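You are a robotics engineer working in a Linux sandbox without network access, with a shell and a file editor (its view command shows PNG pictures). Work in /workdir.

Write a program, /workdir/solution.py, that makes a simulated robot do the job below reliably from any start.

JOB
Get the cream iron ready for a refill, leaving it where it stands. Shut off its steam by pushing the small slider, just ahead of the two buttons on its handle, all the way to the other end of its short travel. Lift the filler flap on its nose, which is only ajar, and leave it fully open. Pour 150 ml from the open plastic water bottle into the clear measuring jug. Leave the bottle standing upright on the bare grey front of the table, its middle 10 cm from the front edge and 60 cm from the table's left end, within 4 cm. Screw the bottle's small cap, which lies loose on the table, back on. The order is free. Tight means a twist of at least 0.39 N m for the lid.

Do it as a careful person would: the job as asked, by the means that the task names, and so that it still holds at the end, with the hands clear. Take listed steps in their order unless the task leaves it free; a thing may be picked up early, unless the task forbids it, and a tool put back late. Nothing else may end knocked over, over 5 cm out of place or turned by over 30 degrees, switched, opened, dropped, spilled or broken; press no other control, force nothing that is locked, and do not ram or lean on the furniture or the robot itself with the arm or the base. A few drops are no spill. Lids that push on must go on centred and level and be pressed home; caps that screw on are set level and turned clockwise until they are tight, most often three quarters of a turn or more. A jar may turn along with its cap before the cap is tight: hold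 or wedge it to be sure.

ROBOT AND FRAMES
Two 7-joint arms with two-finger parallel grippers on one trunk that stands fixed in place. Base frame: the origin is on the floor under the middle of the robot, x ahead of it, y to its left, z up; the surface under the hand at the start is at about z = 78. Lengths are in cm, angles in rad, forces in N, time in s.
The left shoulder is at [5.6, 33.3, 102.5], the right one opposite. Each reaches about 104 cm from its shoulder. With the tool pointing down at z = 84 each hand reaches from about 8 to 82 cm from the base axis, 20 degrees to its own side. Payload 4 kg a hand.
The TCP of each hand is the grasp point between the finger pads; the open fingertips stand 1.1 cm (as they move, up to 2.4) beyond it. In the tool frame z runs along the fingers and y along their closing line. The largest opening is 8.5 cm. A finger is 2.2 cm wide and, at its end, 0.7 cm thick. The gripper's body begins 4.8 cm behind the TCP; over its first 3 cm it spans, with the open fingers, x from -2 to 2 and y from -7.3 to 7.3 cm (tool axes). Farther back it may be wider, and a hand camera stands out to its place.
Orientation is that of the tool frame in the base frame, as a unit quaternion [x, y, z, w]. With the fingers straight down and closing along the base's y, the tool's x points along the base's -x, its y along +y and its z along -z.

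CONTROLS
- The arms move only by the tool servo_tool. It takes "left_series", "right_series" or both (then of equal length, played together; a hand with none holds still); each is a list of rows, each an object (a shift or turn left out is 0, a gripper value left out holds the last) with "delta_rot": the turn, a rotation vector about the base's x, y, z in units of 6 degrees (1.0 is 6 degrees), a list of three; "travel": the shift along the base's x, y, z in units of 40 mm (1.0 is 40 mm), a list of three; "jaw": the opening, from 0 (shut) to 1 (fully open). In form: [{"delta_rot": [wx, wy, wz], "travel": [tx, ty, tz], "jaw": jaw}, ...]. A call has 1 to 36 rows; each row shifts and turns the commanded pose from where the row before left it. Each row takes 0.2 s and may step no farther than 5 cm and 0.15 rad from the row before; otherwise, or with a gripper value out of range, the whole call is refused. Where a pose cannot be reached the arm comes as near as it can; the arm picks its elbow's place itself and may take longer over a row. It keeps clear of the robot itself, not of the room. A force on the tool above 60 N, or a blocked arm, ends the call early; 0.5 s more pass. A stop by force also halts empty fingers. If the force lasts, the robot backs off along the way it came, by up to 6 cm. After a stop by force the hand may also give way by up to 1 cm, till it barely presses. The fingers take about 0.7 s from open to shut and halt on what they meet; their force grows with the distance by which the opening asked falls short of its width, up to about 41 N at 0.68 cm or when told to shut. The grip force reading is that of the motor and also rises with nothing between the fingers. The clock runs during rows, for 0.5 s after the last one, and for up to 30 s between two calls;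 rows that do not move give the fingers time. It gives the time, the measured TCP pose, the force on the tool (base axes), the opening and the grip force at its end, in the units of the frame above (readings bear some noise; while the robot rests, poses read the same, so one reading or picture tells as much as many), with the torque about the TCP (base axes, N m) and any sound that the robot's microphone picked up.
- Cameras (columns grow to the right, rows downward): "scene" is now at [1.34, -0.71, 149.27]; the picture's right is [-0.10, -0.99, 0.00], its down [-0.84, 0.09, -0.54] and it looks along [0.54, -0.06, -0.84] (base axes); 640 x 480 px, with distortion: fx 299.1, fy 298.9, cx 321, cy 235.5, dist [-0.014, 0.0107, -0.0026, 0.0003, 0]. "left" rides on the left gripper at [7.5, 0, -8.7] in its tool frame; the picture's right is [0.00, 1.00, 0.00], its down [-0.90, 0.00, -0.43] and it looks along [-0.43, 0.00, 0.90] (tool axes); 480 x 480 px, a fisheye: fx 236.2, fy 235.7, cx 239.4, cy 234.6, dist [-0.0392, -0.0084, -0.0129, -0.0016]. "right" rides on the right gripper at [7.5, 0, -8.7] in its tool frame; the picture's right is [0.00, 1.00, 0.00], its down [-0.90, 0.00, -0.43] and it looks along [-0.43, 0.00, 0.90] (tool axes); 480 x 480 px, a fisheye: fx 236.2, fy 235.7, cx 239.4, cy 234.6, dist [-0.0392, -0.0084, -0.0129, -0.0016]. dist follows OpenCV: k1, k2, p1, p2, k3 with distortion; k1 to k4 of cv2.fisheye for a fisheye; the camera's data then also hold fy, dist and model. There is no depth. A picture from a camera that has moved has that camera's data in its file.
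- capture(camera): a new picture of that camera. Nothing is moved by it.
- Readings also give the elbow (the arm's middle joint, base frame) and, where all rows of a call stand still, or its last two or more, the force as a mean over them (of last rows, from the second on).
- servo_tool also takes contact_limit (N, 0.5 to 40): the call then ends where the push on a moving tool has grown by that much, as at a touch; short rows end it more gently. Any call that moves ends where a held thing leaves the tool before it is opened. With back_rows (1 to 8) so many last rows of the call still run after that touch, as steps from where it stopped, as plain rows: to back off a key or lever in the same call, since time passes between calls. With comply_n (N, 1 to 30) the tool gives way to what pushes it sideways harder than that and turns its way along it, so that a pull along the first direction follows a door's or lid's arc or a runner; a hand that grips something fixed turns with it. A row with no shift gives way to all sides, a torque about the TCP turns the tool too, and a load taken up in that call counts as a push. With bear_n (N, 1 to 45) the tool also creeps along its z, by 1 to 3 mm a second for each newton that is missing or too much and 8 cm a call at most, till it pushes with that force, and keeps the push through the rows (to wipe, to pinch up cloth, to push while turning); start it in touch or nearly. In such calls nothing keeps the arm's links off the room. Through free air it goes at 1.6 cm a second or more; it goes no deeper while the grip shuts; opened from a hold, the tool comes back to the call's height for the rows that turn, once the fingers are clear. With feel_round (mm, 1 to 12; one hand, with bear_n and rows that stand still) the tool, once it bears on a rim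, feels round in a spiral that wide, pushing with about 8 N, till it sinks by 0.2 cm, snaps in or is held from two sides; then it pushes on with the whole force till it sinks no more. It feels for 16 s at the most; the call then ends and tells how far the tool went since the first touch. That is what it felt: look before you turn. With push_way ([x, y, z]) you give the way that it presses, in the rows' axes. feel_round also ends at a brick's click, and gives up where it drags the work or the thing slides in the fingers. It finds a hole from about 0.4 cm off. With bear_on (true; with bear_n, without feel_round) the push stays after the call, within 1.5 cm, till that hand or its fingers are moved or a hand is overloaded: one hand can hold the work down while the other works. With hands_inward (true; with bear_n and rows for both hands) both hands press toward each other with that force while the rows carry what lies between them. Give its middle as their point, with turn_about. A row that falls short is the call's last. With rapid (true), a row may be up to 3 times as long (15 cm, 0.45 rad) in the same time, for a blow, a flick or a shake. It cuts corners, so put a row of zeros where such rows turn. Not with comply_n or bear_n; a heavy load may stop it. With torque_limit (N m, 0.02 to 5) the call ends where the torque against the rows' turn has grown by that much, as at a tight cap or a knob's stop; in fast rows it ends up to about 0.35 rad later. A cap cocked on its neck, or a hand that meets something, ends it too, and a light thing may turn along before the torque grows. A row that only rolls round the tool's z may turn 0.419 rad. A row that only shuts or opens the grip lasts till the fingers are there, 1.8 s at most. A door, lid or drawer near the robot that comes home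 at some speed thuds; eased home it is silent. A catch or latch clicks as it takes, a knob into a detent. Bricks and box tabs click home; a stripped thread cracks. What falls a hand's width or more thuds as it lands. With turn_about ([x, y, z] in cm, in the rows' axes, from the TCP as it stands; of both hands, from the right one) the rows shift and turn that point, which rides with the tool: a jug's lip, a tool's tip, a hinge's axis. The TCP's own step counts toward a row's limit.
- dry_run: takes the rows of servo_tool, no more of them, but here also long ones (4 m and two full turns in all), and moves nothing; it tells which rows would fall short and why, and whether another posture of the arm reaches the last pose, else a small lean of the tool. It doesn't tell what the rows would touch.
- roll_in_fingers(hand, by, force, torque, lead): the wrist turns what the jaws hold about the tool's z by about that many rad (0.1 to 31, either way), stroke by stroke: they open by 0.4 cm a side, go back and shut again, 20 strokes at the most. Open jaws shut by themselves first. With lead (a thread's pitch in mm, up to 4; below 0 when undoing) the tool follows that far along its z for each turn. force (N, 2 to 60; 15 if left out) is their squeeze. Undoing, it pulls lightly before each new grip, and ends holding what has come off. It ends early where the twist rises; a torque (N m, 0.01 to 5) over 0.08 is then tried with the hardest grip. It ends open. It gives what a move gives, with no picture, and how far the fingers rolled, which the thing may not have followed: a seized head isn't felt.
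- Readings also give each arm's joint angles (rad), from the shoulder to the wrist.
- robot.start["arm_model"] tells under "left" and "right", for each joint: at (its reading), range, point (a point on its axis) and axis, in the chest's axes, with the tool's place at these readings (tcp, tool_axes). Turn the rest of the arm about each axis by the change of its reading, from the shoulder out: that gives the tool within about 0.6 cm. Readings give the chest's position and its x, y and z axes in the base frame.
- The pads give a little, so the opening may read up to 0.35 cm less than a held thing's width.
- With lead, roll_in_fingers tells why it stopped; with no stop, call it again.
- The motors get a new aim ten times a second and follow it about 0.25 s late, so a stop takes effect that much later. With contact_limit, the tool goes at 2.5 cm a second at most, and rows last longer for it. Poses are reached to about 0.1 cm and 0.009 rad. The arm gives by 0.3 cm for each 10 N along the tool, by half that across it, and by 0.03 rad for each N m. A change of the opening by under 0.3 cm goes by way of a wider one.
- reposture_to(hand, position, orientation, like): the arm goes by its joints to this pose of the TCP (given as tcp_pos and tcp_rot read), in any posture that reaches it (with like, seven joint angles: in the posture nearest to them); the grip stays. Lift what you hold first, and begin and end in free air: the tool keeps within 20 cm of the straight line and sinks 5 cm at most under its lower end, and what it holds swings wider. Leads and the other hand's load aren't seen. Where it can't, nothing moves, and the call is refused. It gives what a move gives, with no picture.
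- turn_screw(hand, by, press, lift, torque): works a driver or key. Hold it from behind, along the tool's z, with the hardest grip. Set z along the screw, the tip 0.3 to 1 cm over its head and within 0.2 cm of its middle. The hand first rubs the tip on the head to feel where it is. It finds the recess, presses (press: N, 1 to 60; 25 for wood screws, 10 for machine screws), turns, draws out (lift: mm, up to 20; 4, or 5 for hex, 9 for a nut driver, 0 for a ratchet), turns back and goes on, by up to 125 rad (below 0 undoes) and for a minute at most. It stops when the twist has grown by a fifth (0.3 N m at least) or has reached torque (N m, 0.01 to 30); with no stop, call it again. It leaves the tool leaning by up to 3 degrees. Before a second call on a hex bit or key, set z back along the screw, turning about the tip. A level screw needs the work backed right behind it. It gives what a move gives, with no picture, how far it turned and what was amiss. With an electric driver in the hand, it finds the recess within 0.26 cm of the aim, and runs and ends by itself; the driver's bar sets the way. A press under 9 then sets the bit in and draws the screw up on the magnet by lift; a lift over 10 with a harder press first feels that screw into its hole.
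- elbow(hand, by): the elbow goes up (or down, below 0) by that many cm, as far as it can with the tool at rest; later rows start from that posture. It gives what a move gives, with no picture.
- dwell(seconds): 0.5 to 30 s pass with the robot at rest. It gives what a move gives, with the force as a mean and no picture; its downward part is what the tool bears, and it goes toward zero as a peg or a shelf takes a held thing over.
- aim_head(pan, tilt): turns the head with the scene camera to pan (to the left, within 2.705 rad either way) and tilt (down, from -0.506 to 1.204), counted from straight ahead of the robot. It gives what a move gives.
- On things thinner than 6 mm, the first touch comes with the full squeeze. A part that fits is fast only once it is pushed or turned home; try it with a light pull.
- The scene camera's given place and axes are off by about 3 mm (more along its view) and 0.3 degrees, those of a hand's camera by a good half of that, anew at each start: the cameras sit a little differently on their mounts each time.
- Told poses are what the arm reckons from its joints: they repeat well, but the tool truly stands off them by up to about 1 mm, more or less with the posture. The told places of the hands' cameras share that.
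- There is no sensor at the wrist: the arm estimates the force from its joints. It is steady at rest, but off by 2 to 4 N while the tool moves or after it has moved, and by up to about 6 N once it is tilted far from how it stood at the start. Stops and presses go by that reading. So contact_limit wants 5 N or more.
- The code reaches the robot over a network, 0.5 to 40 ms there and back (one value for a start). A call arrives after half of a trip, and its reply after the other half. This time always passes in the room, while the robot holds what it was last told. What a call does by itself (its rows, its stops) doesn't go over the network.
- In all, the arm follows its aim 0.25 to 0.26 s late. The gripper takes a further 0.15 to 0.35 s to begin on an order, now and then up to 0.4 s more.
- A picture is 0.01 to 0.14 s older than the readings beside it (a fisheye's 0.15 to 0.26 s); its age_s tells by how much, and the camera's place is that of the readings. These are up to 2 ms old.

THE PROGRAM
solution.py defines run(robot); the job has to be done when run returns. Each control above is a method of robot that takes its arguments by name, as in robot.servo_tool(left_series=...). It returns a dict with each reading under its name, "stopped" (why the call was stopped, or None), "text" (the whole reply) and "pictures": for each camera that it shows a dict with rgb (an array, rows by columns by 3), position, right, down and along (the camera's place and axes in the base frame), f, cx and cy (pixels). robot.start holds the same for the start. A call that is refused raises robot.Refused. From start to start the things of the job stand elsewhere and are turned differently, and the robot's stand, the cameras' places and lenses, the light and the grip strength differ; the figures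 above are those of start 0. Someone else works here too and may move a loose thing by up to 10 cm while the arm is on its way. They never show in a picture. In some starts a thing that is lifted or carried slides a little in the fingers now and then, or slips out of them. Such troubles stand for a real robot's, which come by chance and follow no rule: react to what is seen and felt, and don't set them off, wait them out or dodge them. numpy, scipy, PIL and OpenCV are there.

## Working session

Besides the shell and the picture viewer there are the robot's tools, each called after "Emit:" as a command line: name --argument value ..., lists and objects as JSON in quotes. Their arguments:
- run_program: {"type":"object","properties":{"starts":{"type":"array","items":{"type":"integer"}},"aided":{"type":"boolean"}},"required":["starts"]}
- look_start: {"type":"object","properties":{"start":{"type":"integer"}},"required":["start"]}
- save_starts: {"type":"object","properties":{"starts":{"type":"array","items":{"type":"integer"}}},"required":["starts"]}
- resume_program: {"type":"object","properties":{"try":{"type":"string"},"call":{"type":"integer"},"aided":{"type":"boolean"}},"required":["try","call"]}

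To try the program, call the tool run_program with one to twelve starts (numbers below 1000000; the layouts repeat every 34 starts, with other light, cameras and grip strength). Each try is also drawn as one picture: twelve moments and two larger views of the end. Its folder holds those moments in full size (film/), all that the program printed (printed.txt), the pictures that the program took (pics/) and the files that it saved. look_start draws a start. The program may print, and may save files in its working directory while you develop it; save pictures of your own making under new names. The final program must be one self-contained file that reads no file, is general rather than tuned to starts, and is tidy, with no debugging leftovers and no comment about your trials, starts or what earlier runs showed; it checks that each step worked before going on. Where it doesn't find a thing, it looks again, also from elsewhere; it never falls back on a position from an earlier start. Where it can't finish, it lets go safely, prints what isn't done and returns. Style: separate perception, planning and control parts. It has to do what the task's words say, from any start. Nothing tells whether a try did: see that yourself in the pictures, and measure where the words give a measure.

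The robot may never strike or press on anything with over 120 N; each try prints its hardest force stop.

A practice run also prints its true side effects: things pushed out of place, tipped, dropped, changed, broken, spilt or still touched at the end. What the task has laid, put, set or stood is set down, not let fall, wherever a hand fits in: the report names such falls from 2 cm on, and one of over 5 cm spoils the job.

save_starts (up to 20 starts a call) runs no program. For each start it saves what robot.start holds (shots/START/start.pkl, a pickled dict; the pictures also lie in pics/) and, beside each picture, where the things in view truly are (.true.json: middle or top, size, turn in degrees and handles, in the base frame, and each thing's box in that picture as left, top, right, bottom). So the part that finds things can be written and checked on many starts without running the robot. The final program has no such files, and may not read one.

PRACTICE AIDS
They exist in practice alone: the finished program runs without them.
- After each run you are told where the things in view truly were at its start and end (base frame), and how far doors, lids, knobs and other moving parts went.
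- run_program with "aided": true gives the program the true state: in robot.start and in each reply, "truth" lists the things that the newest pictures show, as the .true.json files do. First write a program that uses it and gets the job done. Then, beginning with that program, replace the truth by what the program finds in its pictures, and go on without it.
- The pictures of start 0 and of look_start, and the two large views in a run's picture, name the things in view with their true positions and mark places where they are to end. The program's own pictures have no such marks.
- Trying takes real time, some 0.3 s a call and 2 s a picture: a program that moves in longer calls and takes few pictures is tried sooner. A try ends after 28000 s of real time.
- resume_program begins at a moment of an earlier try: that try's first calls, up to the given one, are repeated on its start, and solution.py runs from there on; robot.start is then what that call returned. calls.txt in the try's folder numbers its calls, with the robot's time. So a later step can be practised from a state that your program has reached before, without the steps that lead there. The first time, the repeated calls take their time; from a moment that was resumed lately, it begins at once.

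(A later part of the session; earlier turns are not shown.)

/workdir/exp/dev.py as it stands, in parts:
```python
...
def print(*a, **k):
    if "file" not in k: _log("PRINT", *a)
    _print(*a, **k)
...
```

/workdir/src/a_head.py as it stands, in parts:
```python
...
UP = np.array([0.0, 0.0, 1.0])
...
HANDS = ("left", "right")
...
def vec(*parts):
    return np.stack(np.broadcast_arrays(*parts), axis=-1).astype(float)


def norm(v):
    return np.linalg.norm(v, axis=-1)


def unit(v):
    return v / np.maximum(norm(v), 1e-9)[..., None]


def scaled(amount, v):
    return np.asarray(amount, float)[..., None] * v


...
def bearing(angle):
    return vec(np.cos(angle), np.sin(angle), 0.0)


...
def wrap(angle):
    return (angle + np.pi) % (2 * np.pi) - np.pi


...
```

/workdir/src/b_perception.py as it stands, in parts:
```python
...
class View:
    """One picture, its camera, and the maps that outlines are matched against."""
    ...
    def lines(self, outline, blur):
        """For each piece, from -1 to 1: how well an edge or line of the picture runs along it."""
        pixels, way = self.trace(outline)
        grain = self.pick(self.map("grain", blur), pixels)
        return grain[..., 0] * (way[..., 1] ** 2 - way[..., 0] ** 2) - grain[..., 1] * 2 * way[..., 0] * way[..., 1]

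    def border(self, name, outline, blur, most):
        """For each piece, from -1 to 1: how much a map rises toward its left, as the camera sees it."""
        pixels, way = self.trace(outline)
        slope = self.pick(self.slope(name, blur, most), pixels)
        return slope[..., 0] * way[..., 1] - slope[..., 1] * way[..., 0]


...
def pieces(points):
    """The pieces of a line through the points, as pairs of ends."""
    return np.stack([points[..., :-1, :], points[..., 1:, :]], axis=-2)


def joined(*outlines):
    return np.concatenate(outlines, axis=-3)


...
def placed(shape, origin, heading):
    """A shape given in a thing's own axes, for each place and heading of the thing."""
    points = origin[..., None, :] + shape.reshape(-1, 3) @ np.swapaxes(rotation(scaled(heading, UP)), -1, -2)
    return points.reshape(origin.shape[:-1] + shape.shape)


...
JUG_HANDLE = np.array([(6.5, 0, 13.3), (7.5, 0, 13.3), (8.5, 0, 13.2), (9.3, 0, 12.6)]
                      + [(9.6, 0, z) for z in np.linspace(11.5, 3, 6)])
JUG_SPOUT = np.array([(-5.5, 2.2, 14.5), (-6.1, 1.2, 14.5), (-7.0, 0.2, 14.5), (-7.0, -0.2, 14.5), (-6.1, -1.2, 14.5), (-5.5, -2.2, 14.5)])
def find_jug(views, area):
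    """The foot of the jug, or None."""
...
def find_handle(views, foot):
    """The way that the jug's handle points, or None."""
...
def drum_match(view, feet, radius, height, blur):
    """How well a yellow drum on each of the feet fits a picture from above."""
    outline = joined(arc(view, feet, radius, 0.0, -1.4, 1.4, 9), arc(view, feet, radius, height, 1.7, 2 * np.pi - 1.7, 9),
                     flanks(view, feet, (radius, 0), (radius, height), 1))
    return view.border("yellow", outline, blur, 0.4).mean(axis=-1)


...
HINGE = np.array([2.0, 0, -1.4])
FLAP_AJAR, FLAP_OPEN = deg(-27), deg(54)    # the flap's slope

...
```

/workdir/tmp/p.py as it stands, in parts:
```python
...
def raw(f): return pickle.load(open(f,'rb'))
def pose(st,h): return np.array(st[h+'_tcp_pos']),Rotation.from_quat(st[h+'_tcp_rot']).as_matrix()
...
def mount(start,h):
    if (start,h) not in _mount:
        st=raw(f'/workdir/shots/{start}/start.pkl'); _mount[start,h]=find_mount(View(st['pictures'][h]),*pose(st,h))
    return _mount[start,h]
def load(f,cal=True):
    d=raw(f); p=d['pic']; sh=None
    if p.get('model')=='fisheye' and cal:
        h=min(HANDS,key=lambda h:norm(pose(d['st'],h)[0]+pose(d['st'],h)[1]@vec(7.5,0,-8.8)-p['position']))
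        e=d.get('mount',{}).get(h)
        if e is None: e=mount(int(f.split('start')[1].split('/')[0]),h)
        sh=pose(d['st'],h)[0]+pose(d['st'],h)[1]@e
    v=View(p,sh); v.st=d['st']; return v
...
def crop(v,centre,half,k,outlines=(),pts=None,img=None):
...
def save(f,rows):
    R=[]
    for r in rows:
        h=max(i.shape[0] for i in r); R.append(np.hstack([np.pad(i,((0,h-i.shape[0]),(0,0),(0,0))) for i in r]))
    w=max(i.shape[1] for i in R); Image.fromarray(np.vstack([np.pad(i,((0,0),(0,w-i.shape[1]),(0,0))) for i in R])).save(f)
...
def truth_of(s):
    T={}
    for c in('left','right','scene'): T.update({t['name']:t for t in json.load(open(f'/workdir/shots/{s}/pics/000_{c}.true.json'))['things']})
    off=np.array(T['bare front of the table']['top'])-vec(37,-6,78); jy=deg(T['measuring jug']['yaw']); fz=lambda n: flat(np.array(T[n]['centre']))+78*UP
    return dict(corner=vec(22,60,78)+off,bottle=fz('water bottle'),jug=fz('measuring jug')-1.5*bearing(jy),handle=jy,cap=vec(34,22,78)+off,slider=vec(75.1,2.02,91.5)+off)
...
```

```bash
cd /workdir && sed -i 's/FLAP_AJAR, FLAP_OPEN = deg(-27), deg(54)/FLAP_AJAR, FLAP_OPEN = deg(-27), deg(56)/' src/b_perception.py && cat > tmp/b2.py <<'E'
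exec(open('/workdir/tmp/p.py').read())
for s in range(34):
    T=truth_of(s); g=T['corner']+vec(10,-60,0)
    print(s,'B',T['bottle'][:2],'J',T['jug'][:2].round(1),round(np.degrees(T['handle'])),'corner',T['corner'][:2],'jb %.0f jg %.0f jc %.0f bc %.0f'%(norm(T['jug']-T['bottle']),norm(T['jug']-g),norm(T['jug']-T['cap']),norm(T['bottle']-T['cap'])))
E
python3 tmp/b2.py; sed -n 356,396p runs/010_start0/log.txt | cut -c1-200; cat tmp/t9.py
```

```text
0 B [48.9 26.8] J [ 36.4 -21.5] -120 corner [22. 60.] jb 50 jg 22 jc 44 bc 16
1 B [27.4 -2. ] J [ 35.4 -29.2] -145 corner [22. 65.] jb 28 jg 34 jc 56 bc 30
2 B [32.  13.7] J [ 39.7 -12.4] 176 corner [22. 60.] jb 27 jg 15 jc 35 bc 9
3 B [45.  -2.8] J [ 42.4 -22.9] 92 corner [22. 60.] jb 20 jg 25 jc 46 bc 27
4 B [50.4  2. ] J [ 38.6 -19.3] 147 corner [27. 60.] jb 24 jg 19 jc 41 bc 23
5 B [41.6 14. ] J [ 36.8 -37. ] -102 corner [27. 60.] jb 51 jg 37 jc 59 bc 8
6 B [41.3 11.6] J [ 39.4 -18.6] -28 corner [27. 60.] jb 30 jg 19 jc 41 bc 11
7 B [29.1 32.4] J [ 32.7 -23.7] 126 corner [22. 60.] jb 56 jg 24 jc 46 bc 11
8 B [45.  15.1] J [ 40.4 -24.3] -58 corner [22. 60.] jb 40 jg 26 jc 47 bc 13
9 B [46.1  6.9] J [ 40.4 -28.8] -5 corner [22. 55.] jb 36 jg 25 jc 46 bc 16
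10 B [47.1 25.5] J [ 43.5 -24.3] -126 corner [22. 65.] jb 50 jg 31 jc 52 bc 13
11 B [46.7 28.2] J [ 30.1 -39.6] -21 corner [22. 60.] jb 70 jg 40 jc 62 bc 14
12 B [37. 31.] J [ 35.9 -33. ] -46 corner [22. 60.] jb 64 jg 33 jc 55 bc 9
13 B [47.   2.7] J [ 34.6 -39.6] -165 corner [22. 60.] jb 44 jg 40 jc 62 bc 23
14 B [42.8  3.6] J [ 35.1 -26.8] 9 corner [22. 65.] jb 31 jg 32 jc 54 bc 25
15 B [44.2  0.9] J [ 35.  -29.3] -16 corner [22. 60.] jb 32 jg 29 jc 51 bc 23
16 B [50.3 17.5] J [ 34.4 -29. ] -60 corner [27. 60.] jb 49 jg 29 jc 51 bc 12
17 B [41.4 22. ] J [ 42.  -21.6] 150 corner [22. 65.] jb 44 jg 28 jc 49 bc 9
18 B [ 44.4 -22.2] J [ 42.4 -54.3] 50 corner [27. 60.] jb 32 jg 55 jc 76 bc 45
19 B [52.4 11.8] J [ 50.3 -12.8] 96 corner [27. 60.] jb 25 jg 18 jc 37 bc 17
20 B [48.   4.6] J [ 43.1 -18.6] 119 corner [22. 65.] jb 24 jg 26 jc 47 bc 26
21 B [46.6 27.1] J [ 44.7 -22.4] -160 corner [27. 60.] jb 50 jg 24 jc 45 bc 9
22 B [51.7 35.5] J [ 49.1 -33.8] -177 corner [27. 65.] jb 69 jg 41 jc 62 bc 15
23 B [47.1  1.5] J [ 34.8 -28.7] 99 corner [27. 55.] jb 33 jg 24 jc 46 bc 17
24 B [40.5 29.2] J [ 36.3 -31.8] 3 corner [27. 60.] jb 61 jg 32 jc 54 bc 7
25 B [44.8 13.9] J [ 35.7 -29.1] -139 corner [22. 55.] jb 44 jg 24 jc 46 bc 11
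26 B [47.4  7.8] J [ 40.6 -47.5] -41 corner [27. 55.] jb 56 jg 43 jc 65 bc 12
27 B [47.5 25.2] J [ 37.7 -30.5] 175 corner [22. 55.] jb 57 jg 26 jc 48 bc 16
28 B [42.2 30.2] J [ 32.9 -19.5] -39 corner [22. 60.] jb 51 jg 19 jc 41 bc 12
29 B [52.9 25.4] J [ 43.8 -10.3] -98 corner [27. 65.] jb 37 jg 17 jc 38 bc 14
30 B [25.5 30.1] J [ 29.9 -28. ] 23 corner [22. 65.] jb 58 jg 33 jc 55 bc 9
31 B [45.1 13.2] J [ 46.7 -30.3] 173 corner [27. 60.] jb 44 jg 32 jc 53 bc 11
32 B [34.6 31.5] J [ 41.7 -38.9] -115 corner [22. 60.] jb 71 jg 40 jc 61 bc 10
33 B [38.6 29.7] J [ 36.4 -18.7] 122 corner [22. 60.] jb 48 jg 19 jc 41 bc 9
[ 339.8  1144] servo_ l 4 [ 28.34 -11.07  90.08] w 5.84 F [ 3.1 -3.3 -1.9] q [ 0.1  1.  -0.5  1.9  2.  -1.  -0.4] 
[ 340.9  1146] servo_ l 3 [ 28.3  -11.1   89.58] w 5.84 F [ 3.6 -3.3 -2.4] q [ 0.1  1.  -0.5  1.9  2.  -1.  -0.4] 
[ 342.4  1149] servo_ l 4 [ 28.29 -11.12  89.25] w 5.84 F [ 3.1 -2.9  0.7] q [ 0.2  1.  -0.5  1.9  2.  -1.  -0.4] stopped in row 4 (left hand): the force on the tool changed by as much as was asked; t
[ 343.7  1151] servo_ l 1 [ 28.29 -11.12  89.25] w 8.49 F [ 3.1 -2.9  0.6] q [ 0.2  1.  -0.5  1.9  2.  -1.  -0.4] 
[ 343.7  1152] PLAN left ['withdraw_stage'] 500 0.7s (5, {'back': 10.87, 'x': -0.3, 'y': -0.26, 'height': 110.0})
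[ 343.7  1152]        leg [34.1 -2.4 92.1] [-0.   0.9 -0.4  1.8  2.2 -1.2 -0.5]
[ 343.7  1152]        leg [ 33.8  -2.7 110. ] [-0.   0.6 -0.4  1.7  2.1 -1.5 -0.9]
[ 347.3  1158] servo_ l 12 [34.15 -2.41 92.16] w 8.49 F [ 2.2 -2.7  0.2] q [-0.   0.9 -0.4  1.8  2.2 -1.2 -0.5] 
[ 351.6  1164] servo_ l 19 [ 33.83  -2.63 109.96] w 8.49 F [ 2.6 -3.1 -0.5] q [-0.   0.6 -0.4  1.7  2.1 -1.5 -0.9] 
[ 351.6  1164] PLAN left ['park_stage'] 500 0.1s (1, {'heading': -0.1})
[ 354.5  1168] repost l 0 [ 42.72  20.97 117.21] w 8.49 F [ 1.4 -1.3 -0.1] q [-0.7  0.2 -0.5  1.6  2.4 -1.5 -1.6] 
[ 357.3  1172] repost l 0 [ 38.    42.02 122.04] w 8.49 F [-0.9 -0.1  0.2] q [-1.5 -0.2 -0.7  1.5  2.7 -1.6 -2.3] 
[ 359.3  1176] p077_scene vantages<survey B([28.1, -11.5, 88.6], 0, '')
[ 359.3  1177] p078_left vantages<survey
[ 359.3  1177] p079_right vantages<survey
[ 359.3  1178]    find_bottle [ 28.25 -11.39  78.  ] score 0.76/0.5 
[ 359.3  1178]    find_jug [ 36.31 -21.2   78.  ] score 0.58/0.42 
[ 359.3  1178]    find_handle -1.860 score 0.37/0.3 
[ 359.3  1179]    find_cap [34.13 22.27 78.  ] score 0.78/0.45 
[ 359.3  1179]    find_iron Iron([74.84  1.54 91.5 ],27.1) score 0.77/0.35 
[ 359.3  1181] PLAN left ['fetch_stage', 'pour_stage', 'stand_stage'] 500 2.2s (76, {'heading': -1.74, 'turn': -0.19, 'bend': -2.09, 'way': 1.18, 'goal_turn': -0.13, 'goal_bend': 2.7, 'goal_x': 0.62, 
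[ 359.3  1181]        leg [ 30.5   1.3 110. ] [-0.8  1.1 -1.6  2.3 -0.6  0.4  1.9]
[ 359.3  1181]        leg [30.1 -0.7 90. ] [-0.7  1.6 -1.2  2.3 -0.3  0.1  2.2]
[ 359.3  1181]        leg [ 28.3 -11.4  88.5] [-0.4  1.8 -1.3  2.2 -0.3 -0.2  2.2]
[ 359.3  1181]        leg [ 28.3 -11.4  91. ] [-0.4  1.8 -1.4  2.3 -0.4 -0.2  2.2]
[ 359.3  1181]        leg [ 26.4 -10.1  91. ] [-0.4  1.7 -1.3  2.2 -0.4 -0.1  2.2]
[ 359.3  1181]        leg [ 26.8 -12.3  91. ] [-0.3  1.6 -1.3  2.1 -0.4  0.1  2.2]
[ 359.3  1181]        leg [ 27.7 -13.2  95.6] [ 0.1  0.9 -0.8  1.7 -0.7  0.9  0.9]
[ 359.3  1181]        leg [ 27.5 -13.   97.3] [ 0.2  0.9 -0.6  1.5 -0.7  1.2  0.5]
[ 359.3  1181]        leg [ 27.7 -13.2  95.6] [ 0.1  0.9 -0.8  1.7 -0.7  0.9  1. ]
[ 359.3  1181]        leg [ 26.8 -12.3  91. ] [-0.3  1.6 -1.3  2.1 -0.6  0.1  2.4]
[ 359.3  1181]        leg [ 26.8 -12.3  91. ] [-0.3  1.6 -1.3  2.1 -0.6  0.1  2.4]
[ 359.3  1181]        leg [27.  -5.2 91. ] [-0.4  1.5 -1.2  2.1 -0.5  0.4  2.3]
[ 359.3  1181]        leg [32.1 -0.2 91. ] [-0.5  1.4 -1.1  1.9 -0.4  0.8  2.2]
[ 359.3  1181]        leg [32.1 -0.2 88.5] [-0.5  1.4 -1.   1.9 -0.4  0.7  2.3]
[ 359.3  1181]        leg [37.3  9.4 90. ] [-0.6  1.3 -1.   1.8 -0.3  1.1  2.2]
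[ 359.3  1181]        leg [ 38.3  11.1 110. ] [-0.7  1.  -1.2  1.7 -0.5  1.3  1.9]
[ 359.3  1182] PLAN right ['fetch_stage', 'pour_stage', 'stand_stage'] 500 0.8s None
[ 368.0  1193] repost l 0 [ 57.77  15.16 140.63] w 8.49 F [-0.8 -1.3  1.7] q [-1.1 -0.  -1.   1.4  2.  -0.9 -1.2] 
[ 368.0  1193] PRINT While pouring the water: the left arm cannot change its posture (it found no way there; nothing moved).
[ 368.0  1193] PLAN left ['park_stage'] 500 0.1s (1, {'heading': -0.08})
exec(open('/workdir/tmp/p.py').read())
for s in map(int,sys.argv[1:]):
    c,sc,q,rng=setup(s); out=[s,sc.bottle[:2].round(),sc.jug[:2].round()]; t=time.time(); g=Grip.nominal()
    for h in HANDS:
        P=planner(c,sc,h,q,rng); p=P.search([fetch_stage(sc.bottle),pour_stage(sc,g),stand_stage(sc,g)])
        out+=[h[0],None if p is None else (round(p.cost),*[round(float(p.choice[k]),1) for k in('heading','turn','way')],len(P.way_to(p.postures[0]) or []))]
    sc.bottle=sc.goal(); out+=[round(time.time()-t),'|']
    for h in HANDS:
        o=OTHER[h]; P=planner(c,sc,h,q,rng); p=P.search([fetch_stage(sc.bottle)],count=300)
        if p is None: out+=['hold',h[0],None]; continue
        ce,r=c.arms[h].spheres(p.postures[-1][None])
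        P2=planner(c,sc,o,q,rng,[('holder',balls(ce[0],r+0.5))]); p2=P2.search([pick_stage(sc.cap,P2.arm.shoulder),screw_stage(sc.bottle)],count=300)
        out+=['hold',h[0],round(p.cost),round(float(p.choice['heading']),1),p2 and (round(p2.cost),len(P2.way_to(p2.postures[0]) or []))]
        if p2:
            P=planner(c,sc,h,{h:q[h],o:p2.postures[5]},rng); p=P.search([fetch_stage(sc.bottle)],hint=p.choice,count=300); out+=[p and (round(p.cost),len(P.way_to(p.postures[0]) or []))]
    print(*out,round(time.time()-t),flush=True)
```

```bash
cd /workdir && cat > tmp/b3.py <<'E'
exec(open('/workdir/tmp/p.py').read())
ims=[]
for f in ('p003_scene','p004_left','p005_right'):
    v=load(f'runs/010_start5/{f}.pkl'); ims.append(np.clip(v.rgb,0,255).astype(np.uint8))
    print(f,[drum_match(v,p[None],1.6,1.3,1.0) for p in (vec(39,22,78),vec(60.44,-13.07,78))])
save('tmp/a.png',[ims])
E
python3 tmp/b3.py
```

```text
p003_scene [array([0.52]), array([0.46])]
p004_left [array([0.65]), array([0.52])]
p005_right [array([0.14]), array([0.51])]
```

View /workdir/tmp/a.png

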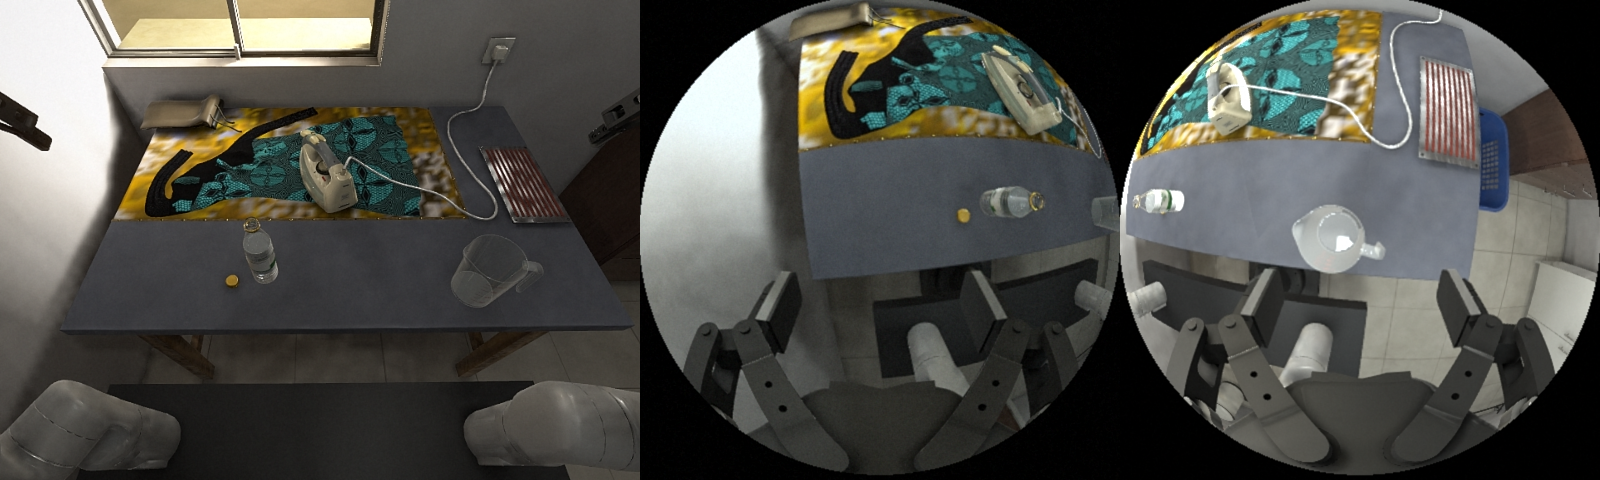

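```bash
cd /workdir && cat > tmp/b3.py <<'E'
exec(open('/workdir/tmp/p.py').read())
rows=[]
for run,s in (('010_start5',5),('010_start0',0),('010_start3',3),('010_start7',7)):
    T=truth_of(s); vs=[load(f'runs/{run}/{f}.pkl') for f in ('p003_scene','p004_left','p005_right')]
    foot=find_jug(vs,(T['jug'],(5,5))); print(foot-T['jug'],T['handle'],find_handle(vs,foot),find_handle(vs[::2],foot))
    for v in vs[::2]:
        o=placed(pieces(JUG_HANDLE),foot,np.array(T['handle'])); o2=placed(pieces(JUG_SPOUT),foot,np.array(T['handle']))
        rows.append(crop(v,foot+8*UP,64,3,[o,o2]))
save('tmp/a.png',[rows[:4],rows[4:]])
E
python3 tmp/b3.py
```

```text
[ 0.   -0.19  0.  ] -1.7802358370342162 None 2.85
[0.   0.25 0.  ] -2.0943951023931953 -1.89 -2.28
[0.06 0.06 0.  ] 1.6057029118347832 1.41 1.77
[0.25 0.   0.  ] 2.199114857512855 2.01 2.01
```

View /workdir/tmp/a.png

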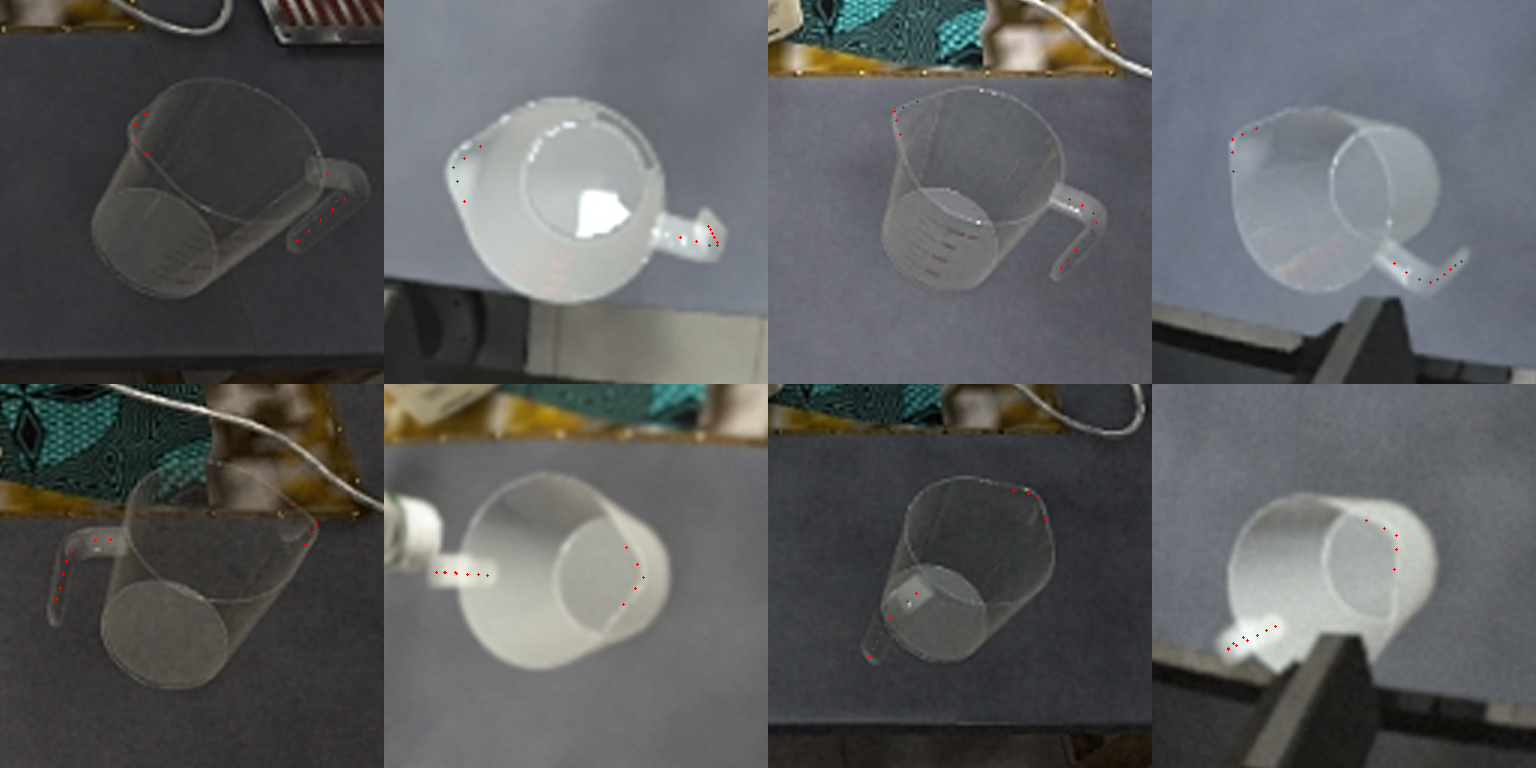

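```bash
cd /workdir && cat > tmp/b3.py <<'E'
exec(open('/workdir/tmp/p.py').read())
def fh(views,foot,W,Th,dx,dz,bl):
    shape=JUG_HANDLE+vec(dx,0,dz)
    def score(headings):
        feet=np.tile(foot,(len(headings),1))
        bar,spout=(placed(pieces(s),feet,headings[:,0]) for s in (shape,JUG_SPOUT))
        across=bearing(headings[...,None]+np.pi/2); total=[]
        for view in views:
            aside=unit(np.cross(bar[...,1:,:]-bar[...,:1,:],bar-view.pos))
            aside=scaled(Th+(W-Th)*np.abs((aside*across).sum(-1)),aside)
            edges=joined(bar+aside,(bar-aside)[...,::-1,:])
            total.append(view.lines(joined(edges,spout),bl).mean(axis=1)+view.border('bright',edges,bl,0.1).mean(axis=1))
        return (np.maximum(total,0)**2).sum(axis=0)**0.5
    h=np.arange(-np.pi,np.pi,0.03); sc=score(h[:,None]); i=sc.argmax()
    return h[i],sc[i],sc[np.abs(wrap(h-h[i]))>0.5].max()
D=[]
for run,s in (('010_start5',5),('010_start0',0),('010_start3',3),('010_start7',7)):
    D.append((s,truth_of(s),[load(f'runs/{run}/{f}.pkl') for f in ('p003_scene','p004_left','p005_right')]))
for s in range(34):
    st=raw(f'shots/{s}/start.pkl'); vs=[View(st['pictures']['scene'])]
    for h in HANDS:
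        e=mount(s,h); p,R=pose(st,h); vs.append(View(st['pictures'][h],None if e is None else p+R@e))
    D.append((s,truth_of(s),vs))
F=[find_jug(vs,(T['jug'],(5,5))) for s,T,vs in D]
for par in [(0.5,0.5,0,0,1.),(1.0,0.65,0,0,1.),(1.0,0.65,0.15,0.2,1.),(1.1,0.75,0.15,0.2,1.),(1.0,0.55,0.15,0.2,1.),(1.2,0.65,0.15,0.2,1.),(1.0,0.65,0.3,0.3,1.),(1.0,0.65,0.15,0.2,1.5)]:
    R=np.array([(*fh(vs,f,*par),T['handle']) for (s,T,vs),f in zip(D,F) if f is not None]); e=wrap(R[:,0]-R[:,3]); ok=np.abs(e)<0.3
    print(par,len(R),ok.sum(),'err',np.abs(e[ok]).mean().round(3),np.abs(e[ok]).max().round(2),'score',R[ok,1].min().round(2),np.median(R[ok,1]).round(2),'margin',np.sort(R[ok,1]-R[ok,2])[:4],'bad',R[~ok,1],(R[:,1]-R[:,2])[~ok],'second',R[:,2].max().round(2),R[:4,1])
E
python3 tmp/b3.py
```

```text
(0.5, 0.5, 0, 0, 1.0) 38 22 err 0.199 0.28 score 0.58 0.87 margin [0.1  0.11 0.11 0.13] bad [0.66 0.68 0.83 0.76 0.82 0.88 0.82 1.03 0.8  1.03 0.82 0.85 0.74 0.81 0.6  0.58] [0.08 0.   0.05 0.11 0.16 0.35 0.14 0.26 0.   0.14 0.04 0.2  0.05 0.09 0.02 0.05] second 0.93 [0.66 0.68 0.68 1.13]
(1.0, 0.65, 0, 0, 1.0) 38 16 err 0.247 0.29 score 0.51 0.7 margin [0.   0.04 0.05 0.05] bad [0.57 0.54 0.7  0.86 0.81 0.8  0.76 0.86 1.09 0.91 0.7  1.03 0.55 0.7  1.08 0.96 0.76 0.7  0.75 1.   0.6  0.62] [0.   0.03 0.02 0.09 0.12 0.18 0.15 0.23 0.49 0.39 0.15 0.15 0.01 0.04 0.27 0.14 0.08 0.09 0.04 0.36 0.02 0.13] second 1.02 [0.57 0.54 0.7  0.86]
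(1.0, 0.65, 0.15, 0.2, 1.0) 38 14 err 0.247 0.3 score 0.54 0.73 margin [0.01 0.04 0.05 0.08] bad [0.57 0.49 0.73 0.9  0.83 0.8  0.79 0.84 0.67 1.05 0.92 0.73 0.67 1.04 0.52 0.7  0.83 1.13 0.97 0.73 0.74 1.   0.63 0.61] [0.02 0.02 0.01 0.08 0.1  0.16 0.16 0.23 0.03 0.43 0.4  0.18 0.23 0.14 0.   0.05 0.03 0.26 0.17 0.05 0.05 0.34 0.06 0.12] second 1.03 [0.57 0.49 0.73 0.9 ]
(1.1, 0.75, 0.15, 0.2, 1.0) 38 13 err 0.258 0.3 score 0.58 0.71 margin [0.   0.01 0.03 0.04] bad [0.55 0.51 0.75 0.9  0.82 0.79 0.79 0.83 0.68 1.03 0.96 0.71 0.67 0.48 1.06 0.56 0.7  0.84 1.08 1.03 0.77 0.74 1.   0.62 0.63] [0.01 0.02 0.03 0.16 0.16 0.18 0.17 0.25 0.02 0.44 0.45 0.15 0.2  0.03 0.22 0.05 0.12 0.1  0.21 0.2  0.15 0.04 0.23 0.04 0.1 ] second 1.06 [0.55 0.51 0.75 0.9 ]
(1.0, 0.55, 0.15, 0.2, 1.0) 38 16 err 0.245 0.3 score 0.51 0.76 margin [0.   0.02 0.02 0.04] bad [0.57 0.72 0.92 0.85 0.81 0.77 0.84 0.67 1.04 0.9  0.74 0.66 1.03 0.53 0.7  1.13 0.94 0.72 0.73 1.   0.65 0.6 ] [0.01 0.   0.09 0.19 0.17 0.14 0.23 0.03 0.43 0.39 0.19 0.23 0.13 0.   0.03 0.25 0.15 0.02 0.05 0.37 0.08 0.11] second 1.03 [0.57 0.51 0.72 0.92]
(1.2, 0.65, 0.15, 0.2, 1.0) 38 12 err 0.262 0.3 score 0.56 0.68 margin [0.   0.   0.   0.01] bad [0.55 0.54 0.72 0.9  0.83 0.79 0.8  0.83 0.68 1.01 0.98 0.69 0.65 0.49 1.06 0.55 0.7  0.82 1.01 1.05 0.78 0.74 0.78 0.99 0.62 0.65] [0.02 0.05 0.03 0.13 0.2  0.19 0.19 0.29 0.03 0.43 0.46 0.12 0.17 0.05 0.24 0.01 0.12 0.12 0.15 0.21 0.13 0.05 0.03 0.19 0.06 0.1 ] second 1.07 [0.55 0.54 0.72 0.9 ]
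(1.0, 0.65, 0.3, 0.3, 1.0) 38 15 err 0.248 0.3 score 0.54 0.76 margin [0.   0.01 0.05 0.07] bad [0.63 0.53 0.77 0.95 0.85 0.8  0.82 0.65 0.9  0.93 0.74 0.65 1.03 0.64 0.7  0.9  1.14 0.97 0.72 0.77 1.01 0.73 0.62] [0.08 0.02 0.03 0.14 0.2  0.16 0.24 0.04 0.27 0.39 0.2  0.2  0.11 0.09 0.06 0.1  0.21 0.16 0.05 0.02 0.35 0.14 0.13] second 1.03 [0.63 0.53 0.77 0.95]
(1.0, 0.65, 0.15, 0.2, 1.5) 38 13 err 0.239 0.28 score 0.63 0.72 margin [0.02 0.05 0.05 0.1 ] bad [0.59 0.49 0.72 0.87 0.83 0.75 0.73 0.91 0.67 1.1  0.96 0.72 0.5  1.07 0.6  0.97 1.13 0.71 1.02 0.85 0.78 0.76 1.04 0.67 0.63] [0.01 0.02 0.03 0.14 0.04 0.09 0.06 0.3  0.05 0.48 0.42 0.16 0.01 0.07 0.06 0.16 0.26 0.01 0.2  0.08 0.07 0.   0.25 0.11 0.14] second 1.08 [0.59 0.49 0.72 0.87]
```

```bash
cd /workdir && sed -i 's/edges=joined(bar+aside,(bar-aside)/edges=joined(bar-aside,(bar+aside)/' tmp/b3.py && python3 tmp/b3.py
```

```text
(0.5, 0.5, 0, 0, 1.0) 38 31 err 0.077 0.16 score 0.8 1.14 margin [0.   0.02 0.12 0.14] bad [0.84 0.92 0.75 0.6  0.79 0.89 1.03] [0.04 0.08 0.08 0.15 0.01 0.07 0.15] second 0.92 [0.84 1.53 1.22 0.94]
(1.0, 0.65, 0, 0, 1.0) 38 37 err 0.018 0.08 score 0.91 1.56 margin [0.13 0.14 0.19 0.3 ] bad [0.7] [0.3] second 0.95 [1.33 1.93 1.94 1.7 ]
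(1.0, 0.65, 0.15, 0.2, 1.0) 38 37 err 0.019 0.05 score 0.87 1.5 margin [0.09 0.12 0.27 0.31] bad [0.65] [0.18] second 0.93 [1.29 1.85 1.75 1.76]
(1.1, 0.75, 0.15, 0.2, 1.0) 38 38 err 0.024 0.23 score 0.67 1.52 margin [0.07 0.18 0.23 0.28] bad [] [] second 0.95 [1.32 1.79 1.76 1.83]
(1.0, 0.55, 0.15, 0.2, 1.0) 38 37 err 0.02 0.05 score 0.91 1.5 margin [0.11 0.11 0.28 0.29] bad [0.65] [0.18] second 0.93 [1.26 1.84 1.74 1.76]
(1.2, 0.65, 0.15, 0.2, 1.0) 38 38 err 0.024 0.23 score 0.73 1.52 margin [0.08 0.21 0.32 0.35] bad [] [] second 0.92 [1.31 1.79 1.75 1.84]
(1.0, 0.65, 0.3, 0.3, 1.0) 38 38 err 0.028 0.23 score 0.64 1.38 margin [0.05 0.07 0.11 0.19] bad [] [] second 0.91 [1.15 1.67 1.53 1.78]
(1.0, 0.65, 0.15, 0.2, 1.5) 38 37 err 0.02 0.06 score 0.87 1.47 margin [0.01 0.05 0.07 0.14] bad [0.66] [0.16] second 1.05 [1.19 1.84 1.77 1.61]
```

```bash
cd /workdir && ls runs/008_start1 runs/008_start4 runs/009* | head -80; cat runs/008_start1/printed.txt | cut -c1-200 | tail -30; grep -n -A28 "held_cap<seat_cap" runs/010_start5/log.txt | cut -c1-210 | head -60
```

```text
runs/008_start1:
c0.pkl
c1.pkl
c2.pkl
c3.pkl
c4.pkl
c5.pkl
c6.pkl
calls.txt
f0.pkl
f1.pkl
f10.pkl
f11.pkl
f2.pkl
f20.pkl
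f21.pkl
f22.pkl
f3.pkl
f4.pkl
f5.pkl
f6.pkl
f7.pkl
f8.pkl
f9.pkl
film
film.png
h0.pkl
h1.pkl
h2.pkl
h3.pkl
h4.pkl
h50.pkl
h51.pkl
h6.pkl
h7.pkl
i0.pkl
i1.pkl
i2.pkl
i3.pkl
i4.pkl
i5.pkl
i6.pkl
pics
pl.pkl
pr.pkl
printed.txt
s0.pkl
solution.py
tmp.pkl

runs/008_start4:
c0.pkl
c1.pkl
c2.pkl
c3.pkl
c4.pkl
c5.pkl
c6.pkl
calls.txt
f0.pkl
f1.pkl
f10.pkl
f11.pkl
f2.pkl
f20.pkl
f21.pkl
f22.pkl
f3.pkl
f4.pkl
f5.pkl
f6.pkl
f7.pkl
f8.pkl
f9.pkl
film
film.png
h0.pkl
h1.pkl
h2.pkl
h3.pkl
 [-0.0, 99.4, -0.0, -0.0] [76.9, 7.9, 90.1]
flap (4.5, 50) 76.5 [79.93 11.04 93.03] F [5.1 2.2 1.9] M [0.45, 0.09, -0.4] w 0.0 25.8 None
 [-0.0, 100.0, -0.0, -0.0] [76.9, 7.8, 90.1]
flap (4.5, 53) 77.4 [79.69 10.88 93.31] F [ 6.4  3.7 -0.9] M [0.22, 0.01, -0.49] w 0.0 26.3 None
 [-0.0, 100.0, -0.0, -0.0] [76.6, 7.6, 90.2]
end [-0.0, 100.0, -0.0, -0.0] [76.7, 7.7, 90.1]
way 1 0.5 left [-0.1] 1.3036591165654785
posture off [ 0.03  0.    0.02  0.    0.01 -0.   -0.01]
real 210.0249080657959
way 1 0.4 right [0.65 0.43] 9.533003245927528
posture off [-0.01  0.   -0.02 -0.01  0.02  0.01 -0.01]
True
touch 102.4 [33.99 27.   80.12] F [ 1.7 -0.8  1.8] M [0.09, 0.27, 0.01] w 5.02 0.3 stopped in row 10 (right hand): the force on the tool changed by as much as was asked; the commanded pose now lies on
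grip cap 104.6 [33.95 27.01 80.42] F [ 0.   0.3 -0.5] M [0.03, 0.15, -0.04] w 3.14 31.5 None
{'name': 'lid', 'centre': [27.4, -2.0, 103.2], 'size': [3.2, 3.2, 1.3], 'yaw': -103.0, 'tilt': 0, 'foot_top_z': [102.5, 103.8]}
way 1 0.4 left [-2.34] 1.3757461339251764
posture off [-0.    0.01 -0.01  0.    0.01 -0.   -0.  ]
hold 123.9 [27.47 -1.94 88.08] F [0.8 4.2 1.4] M [0.19, -0.04, 0.47] w 6.04 31.6 None
{'name': 'water bottle', 'centre': [27.3, -2.0, 88.7], 'size': [6.4, 6.4, 21.3], 'yaw': -129.0, 'tilt': 0, 'foot_top_z': [78.0, 99.3]}
{'name': 'lid', 'centre': [27.5, -2.0, 100.8], 'size': [3.2, 3.2, 1.3], 'yaw': -103.0, 'tilt': 0, 'foot_top_z': [100.1, 101.4]}
True
on neck 128.1 [ 27.43  -1.99 101.71] F [1.5 1.  2.2] M [-0.14, 0.09, -0.04] w 3.14 31.7 stopped in row 7 (right hand): the force on the tool changed by as much as was asked; the commanded pose now lie
{'name': 'lid', 'centre': [27.4, -1.9, 100.0], 'size': [3.2, 3.2, 1.3], 'yaw': -103.0, 'tilt': 0, 'foot_top_z': [99.3, 100.6]}
['clock: 161.1', 'fingers rolled: 6.004', 'strokes: 4']
roll 161.1 [ 27.43  -2.02 101.42] F [ 0.7 -0.7 -0.5] M [0.22, 0.0, -0.16] w 4.72 0.0 None
{'name': 'lid', 'centre': [27.3, -2.0, 99.1], 'size': [3.2, 3.2, 1.3], 'yaw': -87.0, 'tilt': 0, 'foot_top_z': [98.4, 99.7]} {'name': 'water bottle', 'centre': [27.3, -2.0, 88.7], 'size': [6.4, 6.4, 21
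['clock: 175.6', 'fingers rolled: 0.716', 'strokes: 2', 'stopped: the twist at the wrist rose to the torque asked for']
roll 175.6 [ 27.46  -1.91 101.4 ] F [1.  0.7 0.3] M [-0.1, 0.2, -0.09] w 4.75 0.0 the twist at the wrist rose to the torque asked for
{'name': 'lid', 'centre': [27.3, -2.0, 99.0], 'size': [3.2, 3.2, 1.3], 'yaw': -138.0, 'tilt': 0, 'foot_top_z': [98.4, 99.7]} {'name': 'water bottle', 'centre': [27.3, -2.0, 88.7], 'size': [6.4, 6.4, 2
real 435.3348078727722
388:[ 354.0  1079] p074_left held_cap<seat_cap<cap_bottle C([36.1, 0.0, 104.2], 0, '')
389-[ 354.0  1079]    find_drum [ 36.07   0.17 103.09] score 0.59/0.45 
390-[ 354.0  1079]    find_drum [36.37 -0.46 97.97] score 0.37/0.2 
391-[ 356.2  1086] servo_ l 8 [ 36.39  -0.77 102.78] w 3.13 F [1.6 0.9 2.9] q [ 0.4  0.5 -0.7  1.4  0.3  1.4  0. ] 
392-[ 373.9  1144] servo_ l 3 [ 36.1   -1.19 101.79] w 3.13 F [3.  0.1 7.7] q [ 0.4  0.5 -0.7  1.5  0.3  1.3  0. ]  the left tool went since the first touch: [-0.31, -0.47, -0.07]
393-[ 377.6  1158] servo_ l 10 [ 35.78  -1.3  101.77] w 3.13 F [-3.1 -1.8  8.2] q [ 0.2  0.6 -1.2  1.5  0.6  1.4  1.9] 
394-[ 397.6  1205] roll_i l 0 [ 35.68  -1.19 101.74] w 0.0 F [0.1 1.6 0.5] q [ 0.5  0.4 -0.6  1.5  0.3  1.3  0. ] the grip shut on nothing fingers rolled: 1.047 strokes: 1
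395-[ 397.6  1205] PRINT While screwing the cap on: the cap did not come tight (the grip shut on nothing).
396-[ 398.6  1209] servo_ r 2 [36.06  0.15 88.74] w 6.0 F [ 2.3  0.  -8. ] q [-0.4  1.3 -0.8  1.7  2.6 -1.  -0.7] 
397-[ 400.1  1212] servo_ r 4 [36.02  0.24 88.62] w 6.0 F [ 2.9  0.5 -1.6] q [-0.4  1.3 -0.8  1.7  2.6 -1.  -0.7] stopped in row 4 (right hand): the force on the tool changed by as much as was asked; the comman
398-[ 401.4  1215] servo_ r 1 [36.03  0.23 88.62] w 8.51 F [ 2.5  0.  -0.6] q [-0.4  1.3 -0.8  1.7  2.6 -1.  -0.7] 
399-[ 401.4  1215] PLAN left ['park_stage'] 500 0.2s (1, {'heading': 0.1})
400-[ 404.1  1220] repost l 0 [ 44.69  20.86 112.28] w 0.0 F [ 0.   0.2 -0.9] q [ 0.2  0.1 -0.2  1.5  0.1  1.4  0.1] 
401-[ 405.8  1224] repost l 0 [ 37.98  41.91 121.99] w 0.0 F [ 1.8 -1.2  0.1] q [-0.  -0.2  0.2  1.5 -0.   1.5  0.2] 
402-[ 408.1  1227] servo_ l 1 [ 38.    41.96 122.01] w 8.51 F [1.6 0.1 0.7] q [-0.1 -0.2  0.2  1.5 -0.   1.5  0.2] 
403-[ 408.1  1228] PLAN right ['withdraw_stage'] 500 0.7s (1, {'back': 10.01, 'x': 1.15, 'y': -1.53, 'height': 110.0})
404-[ 408.1  1228]        leg [41.3 -8.2 89.5] [-0.5  1.3 -0.8  1.5  2.6 -1.3 -0.8]
405-[ 408.1  1228]        leg [ 42.5  -9.7 110. ] [-0.5  1.  -0.9  1.5  2.5 -1.5 -1.1]
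406-[ 411.5  1234] servo_ r 11 [41.35 -8.26 89.45] w 8.51 F [ 3.3  2.2 -1.3] q [-0.5  1.3 -0.8  1.5  2.6 -1.3 -0.8] 
407-[ 416.4  1242] servo_ r 22 [ 42.47  -9.67 110.04] w 8.51 F [ 2.6  0.1 -1.1] q [-0.5  1.  -0.9  1.5  2.5 -1.5 -1.1] 
408-[ 416.4  1243] PLAN right ['park_stage'] 500 0.1s (1, {'heading': 0.1})
409-[ 419.1  1247] repost r 0 [ 44.6  -28.36 116.03] w 8.51 F [ 2.1  0.8 -0.1] q [-1.   0.4 -0.8  1.5  2.6 -1.6 -1.7] 
410-[ 421.5  1252] repost r 0 [ 38.05 -41.98 122.  ] w 8.51 F [0.6 0.9 0.7] q [-1.5 -0.2 -0.8  1.5  2.7 -1.6 -2.3]  heard: thud
411-[ 423.5  1257] p075_scene vantages<survey B([35.9, 0.4, 88.6], 0, '')
412-[ 423.5  1259] p076_left vantages<survey
413-[ 423.5  1260] p077_right vantages<survey
414-[ 423.5  1260]    find_bottle [35.98  0.43 78.  ] score 0.80/0.5 
415-[ 423.5  1261]    find_jug [ 37.04 -37.44  78.  ] score 0.73/0.42 
416-[ 423.5  1261]    find_handle -1.980 score 0.27/0.3 REJECTED
```

```bash
cd /workdir && cat > tmp/b4.py <<'E'
exec(open('/workdir/tmp/p.py').read())
rows=[]
for run in ('008_start1','008_start4'):
    r=[]
    for f in ('h2','h3','h4','h50','h6'):
        v=load(f'runs/{run}/{f}.pkl'); T={x['name']:x for x in v.st['truth']}; print(f,T.get('lid'),v.pos)
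        r.append(np.clip(v.rgb[:240,80:400],0,255).astype(np.uint8))
    rows.append(r)
save('tmp/a.png',rows)
E
python3 tmp/b4.py
```

```text
h2 {'name': 'lid', 'centre': [27.4, -1.9, 103.1], 'size': [3.2, 3.2, 1.3], 'yaw': -103.0, 'tilt': 0, 'foot_top_z': [102.5, 103.8]} [32.78  3.39 96.48]
h3 {'name': 'lid', 'centre': [27.5, -2.0, 100.8], 'size': [3.2, 3.2, 1.3], 'yaw': -103.0, 'tilt': 0, 'foot_top_z': [100.1, 101.4]} [32.78  3.39 96.48]
h4 {'name': 'lid', 'centre': [27.4, -1.9, 100.0], 'size': [3.2, 3.2, 1.3], 'yaw': -103.0, 'tilt': 0, 'foot_top_z': [99.3, 100.6]} [32.78  3.39 96.48]
h50 {'name': 'lid', 'centre': [27.3, -2.0, 99.1], 'size': [3.2, 3.2, 1.3], 'yaw': -87.0, 'tilt': 0, 'foot_top_z': [98.4, 99.7]} [32.76  3.38 96.48]
h6 {'name': 'lid', 'centre': [27.3, -2.0, 99.0], 'size': [3.2, 3.2, 1.3], 'yaw': -138.0, 'tilt': 0, 'foot_top_z': [98.4, 99.7]} [32.79  3.36 96.5 ]
h2 {'name': 'lid', 'centre': [50.2, 2.0, 103.2], 'size': [3.2, 3.2, 1.3], 'yaw': -103.0, 'tilt': 0, 'foot_top_z': [102.5, 103.8]} [47.73  9.01 96.49]
h3 {'name': 'lid', 'centre': [50.3, 2.1, 100.6], 'size': [3.2, 3.2, 1.3], 'yaw': -103.0, 'tilt': 0, 'foot_top_z': [100.0, 101.3]} [47.73  9.02 96.49]
h4 {'name': 'lid', 'centre': [50.3, 2.1, 100.0], 'size': [3.2, 3.2, 1.3], 'yaw': -103.0, 'tilt': 0, 'foot_top_z': [99.3, 100.6]} [47.73  9.01 96.49]
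h50 {'name': 'lid', 'centre': [49.8, 2.6, 99.2], 'size': [3.2, 3.2, 1.3], 'yaw': 68.0, 'tilt': 51, 'foot_top_z': [97.1, 101.2]} [47.73  9.01 96.49]
h6 {'name': 'lid', 'centre': [49.8, 2.6, 99.2], 'size': [3.2, 3.2, 1.3], 'yaw': 68.0, 'tilt': 51, 'foot_top_z': [97.1, 101.3]} [47.73  9.01 96.49]
```

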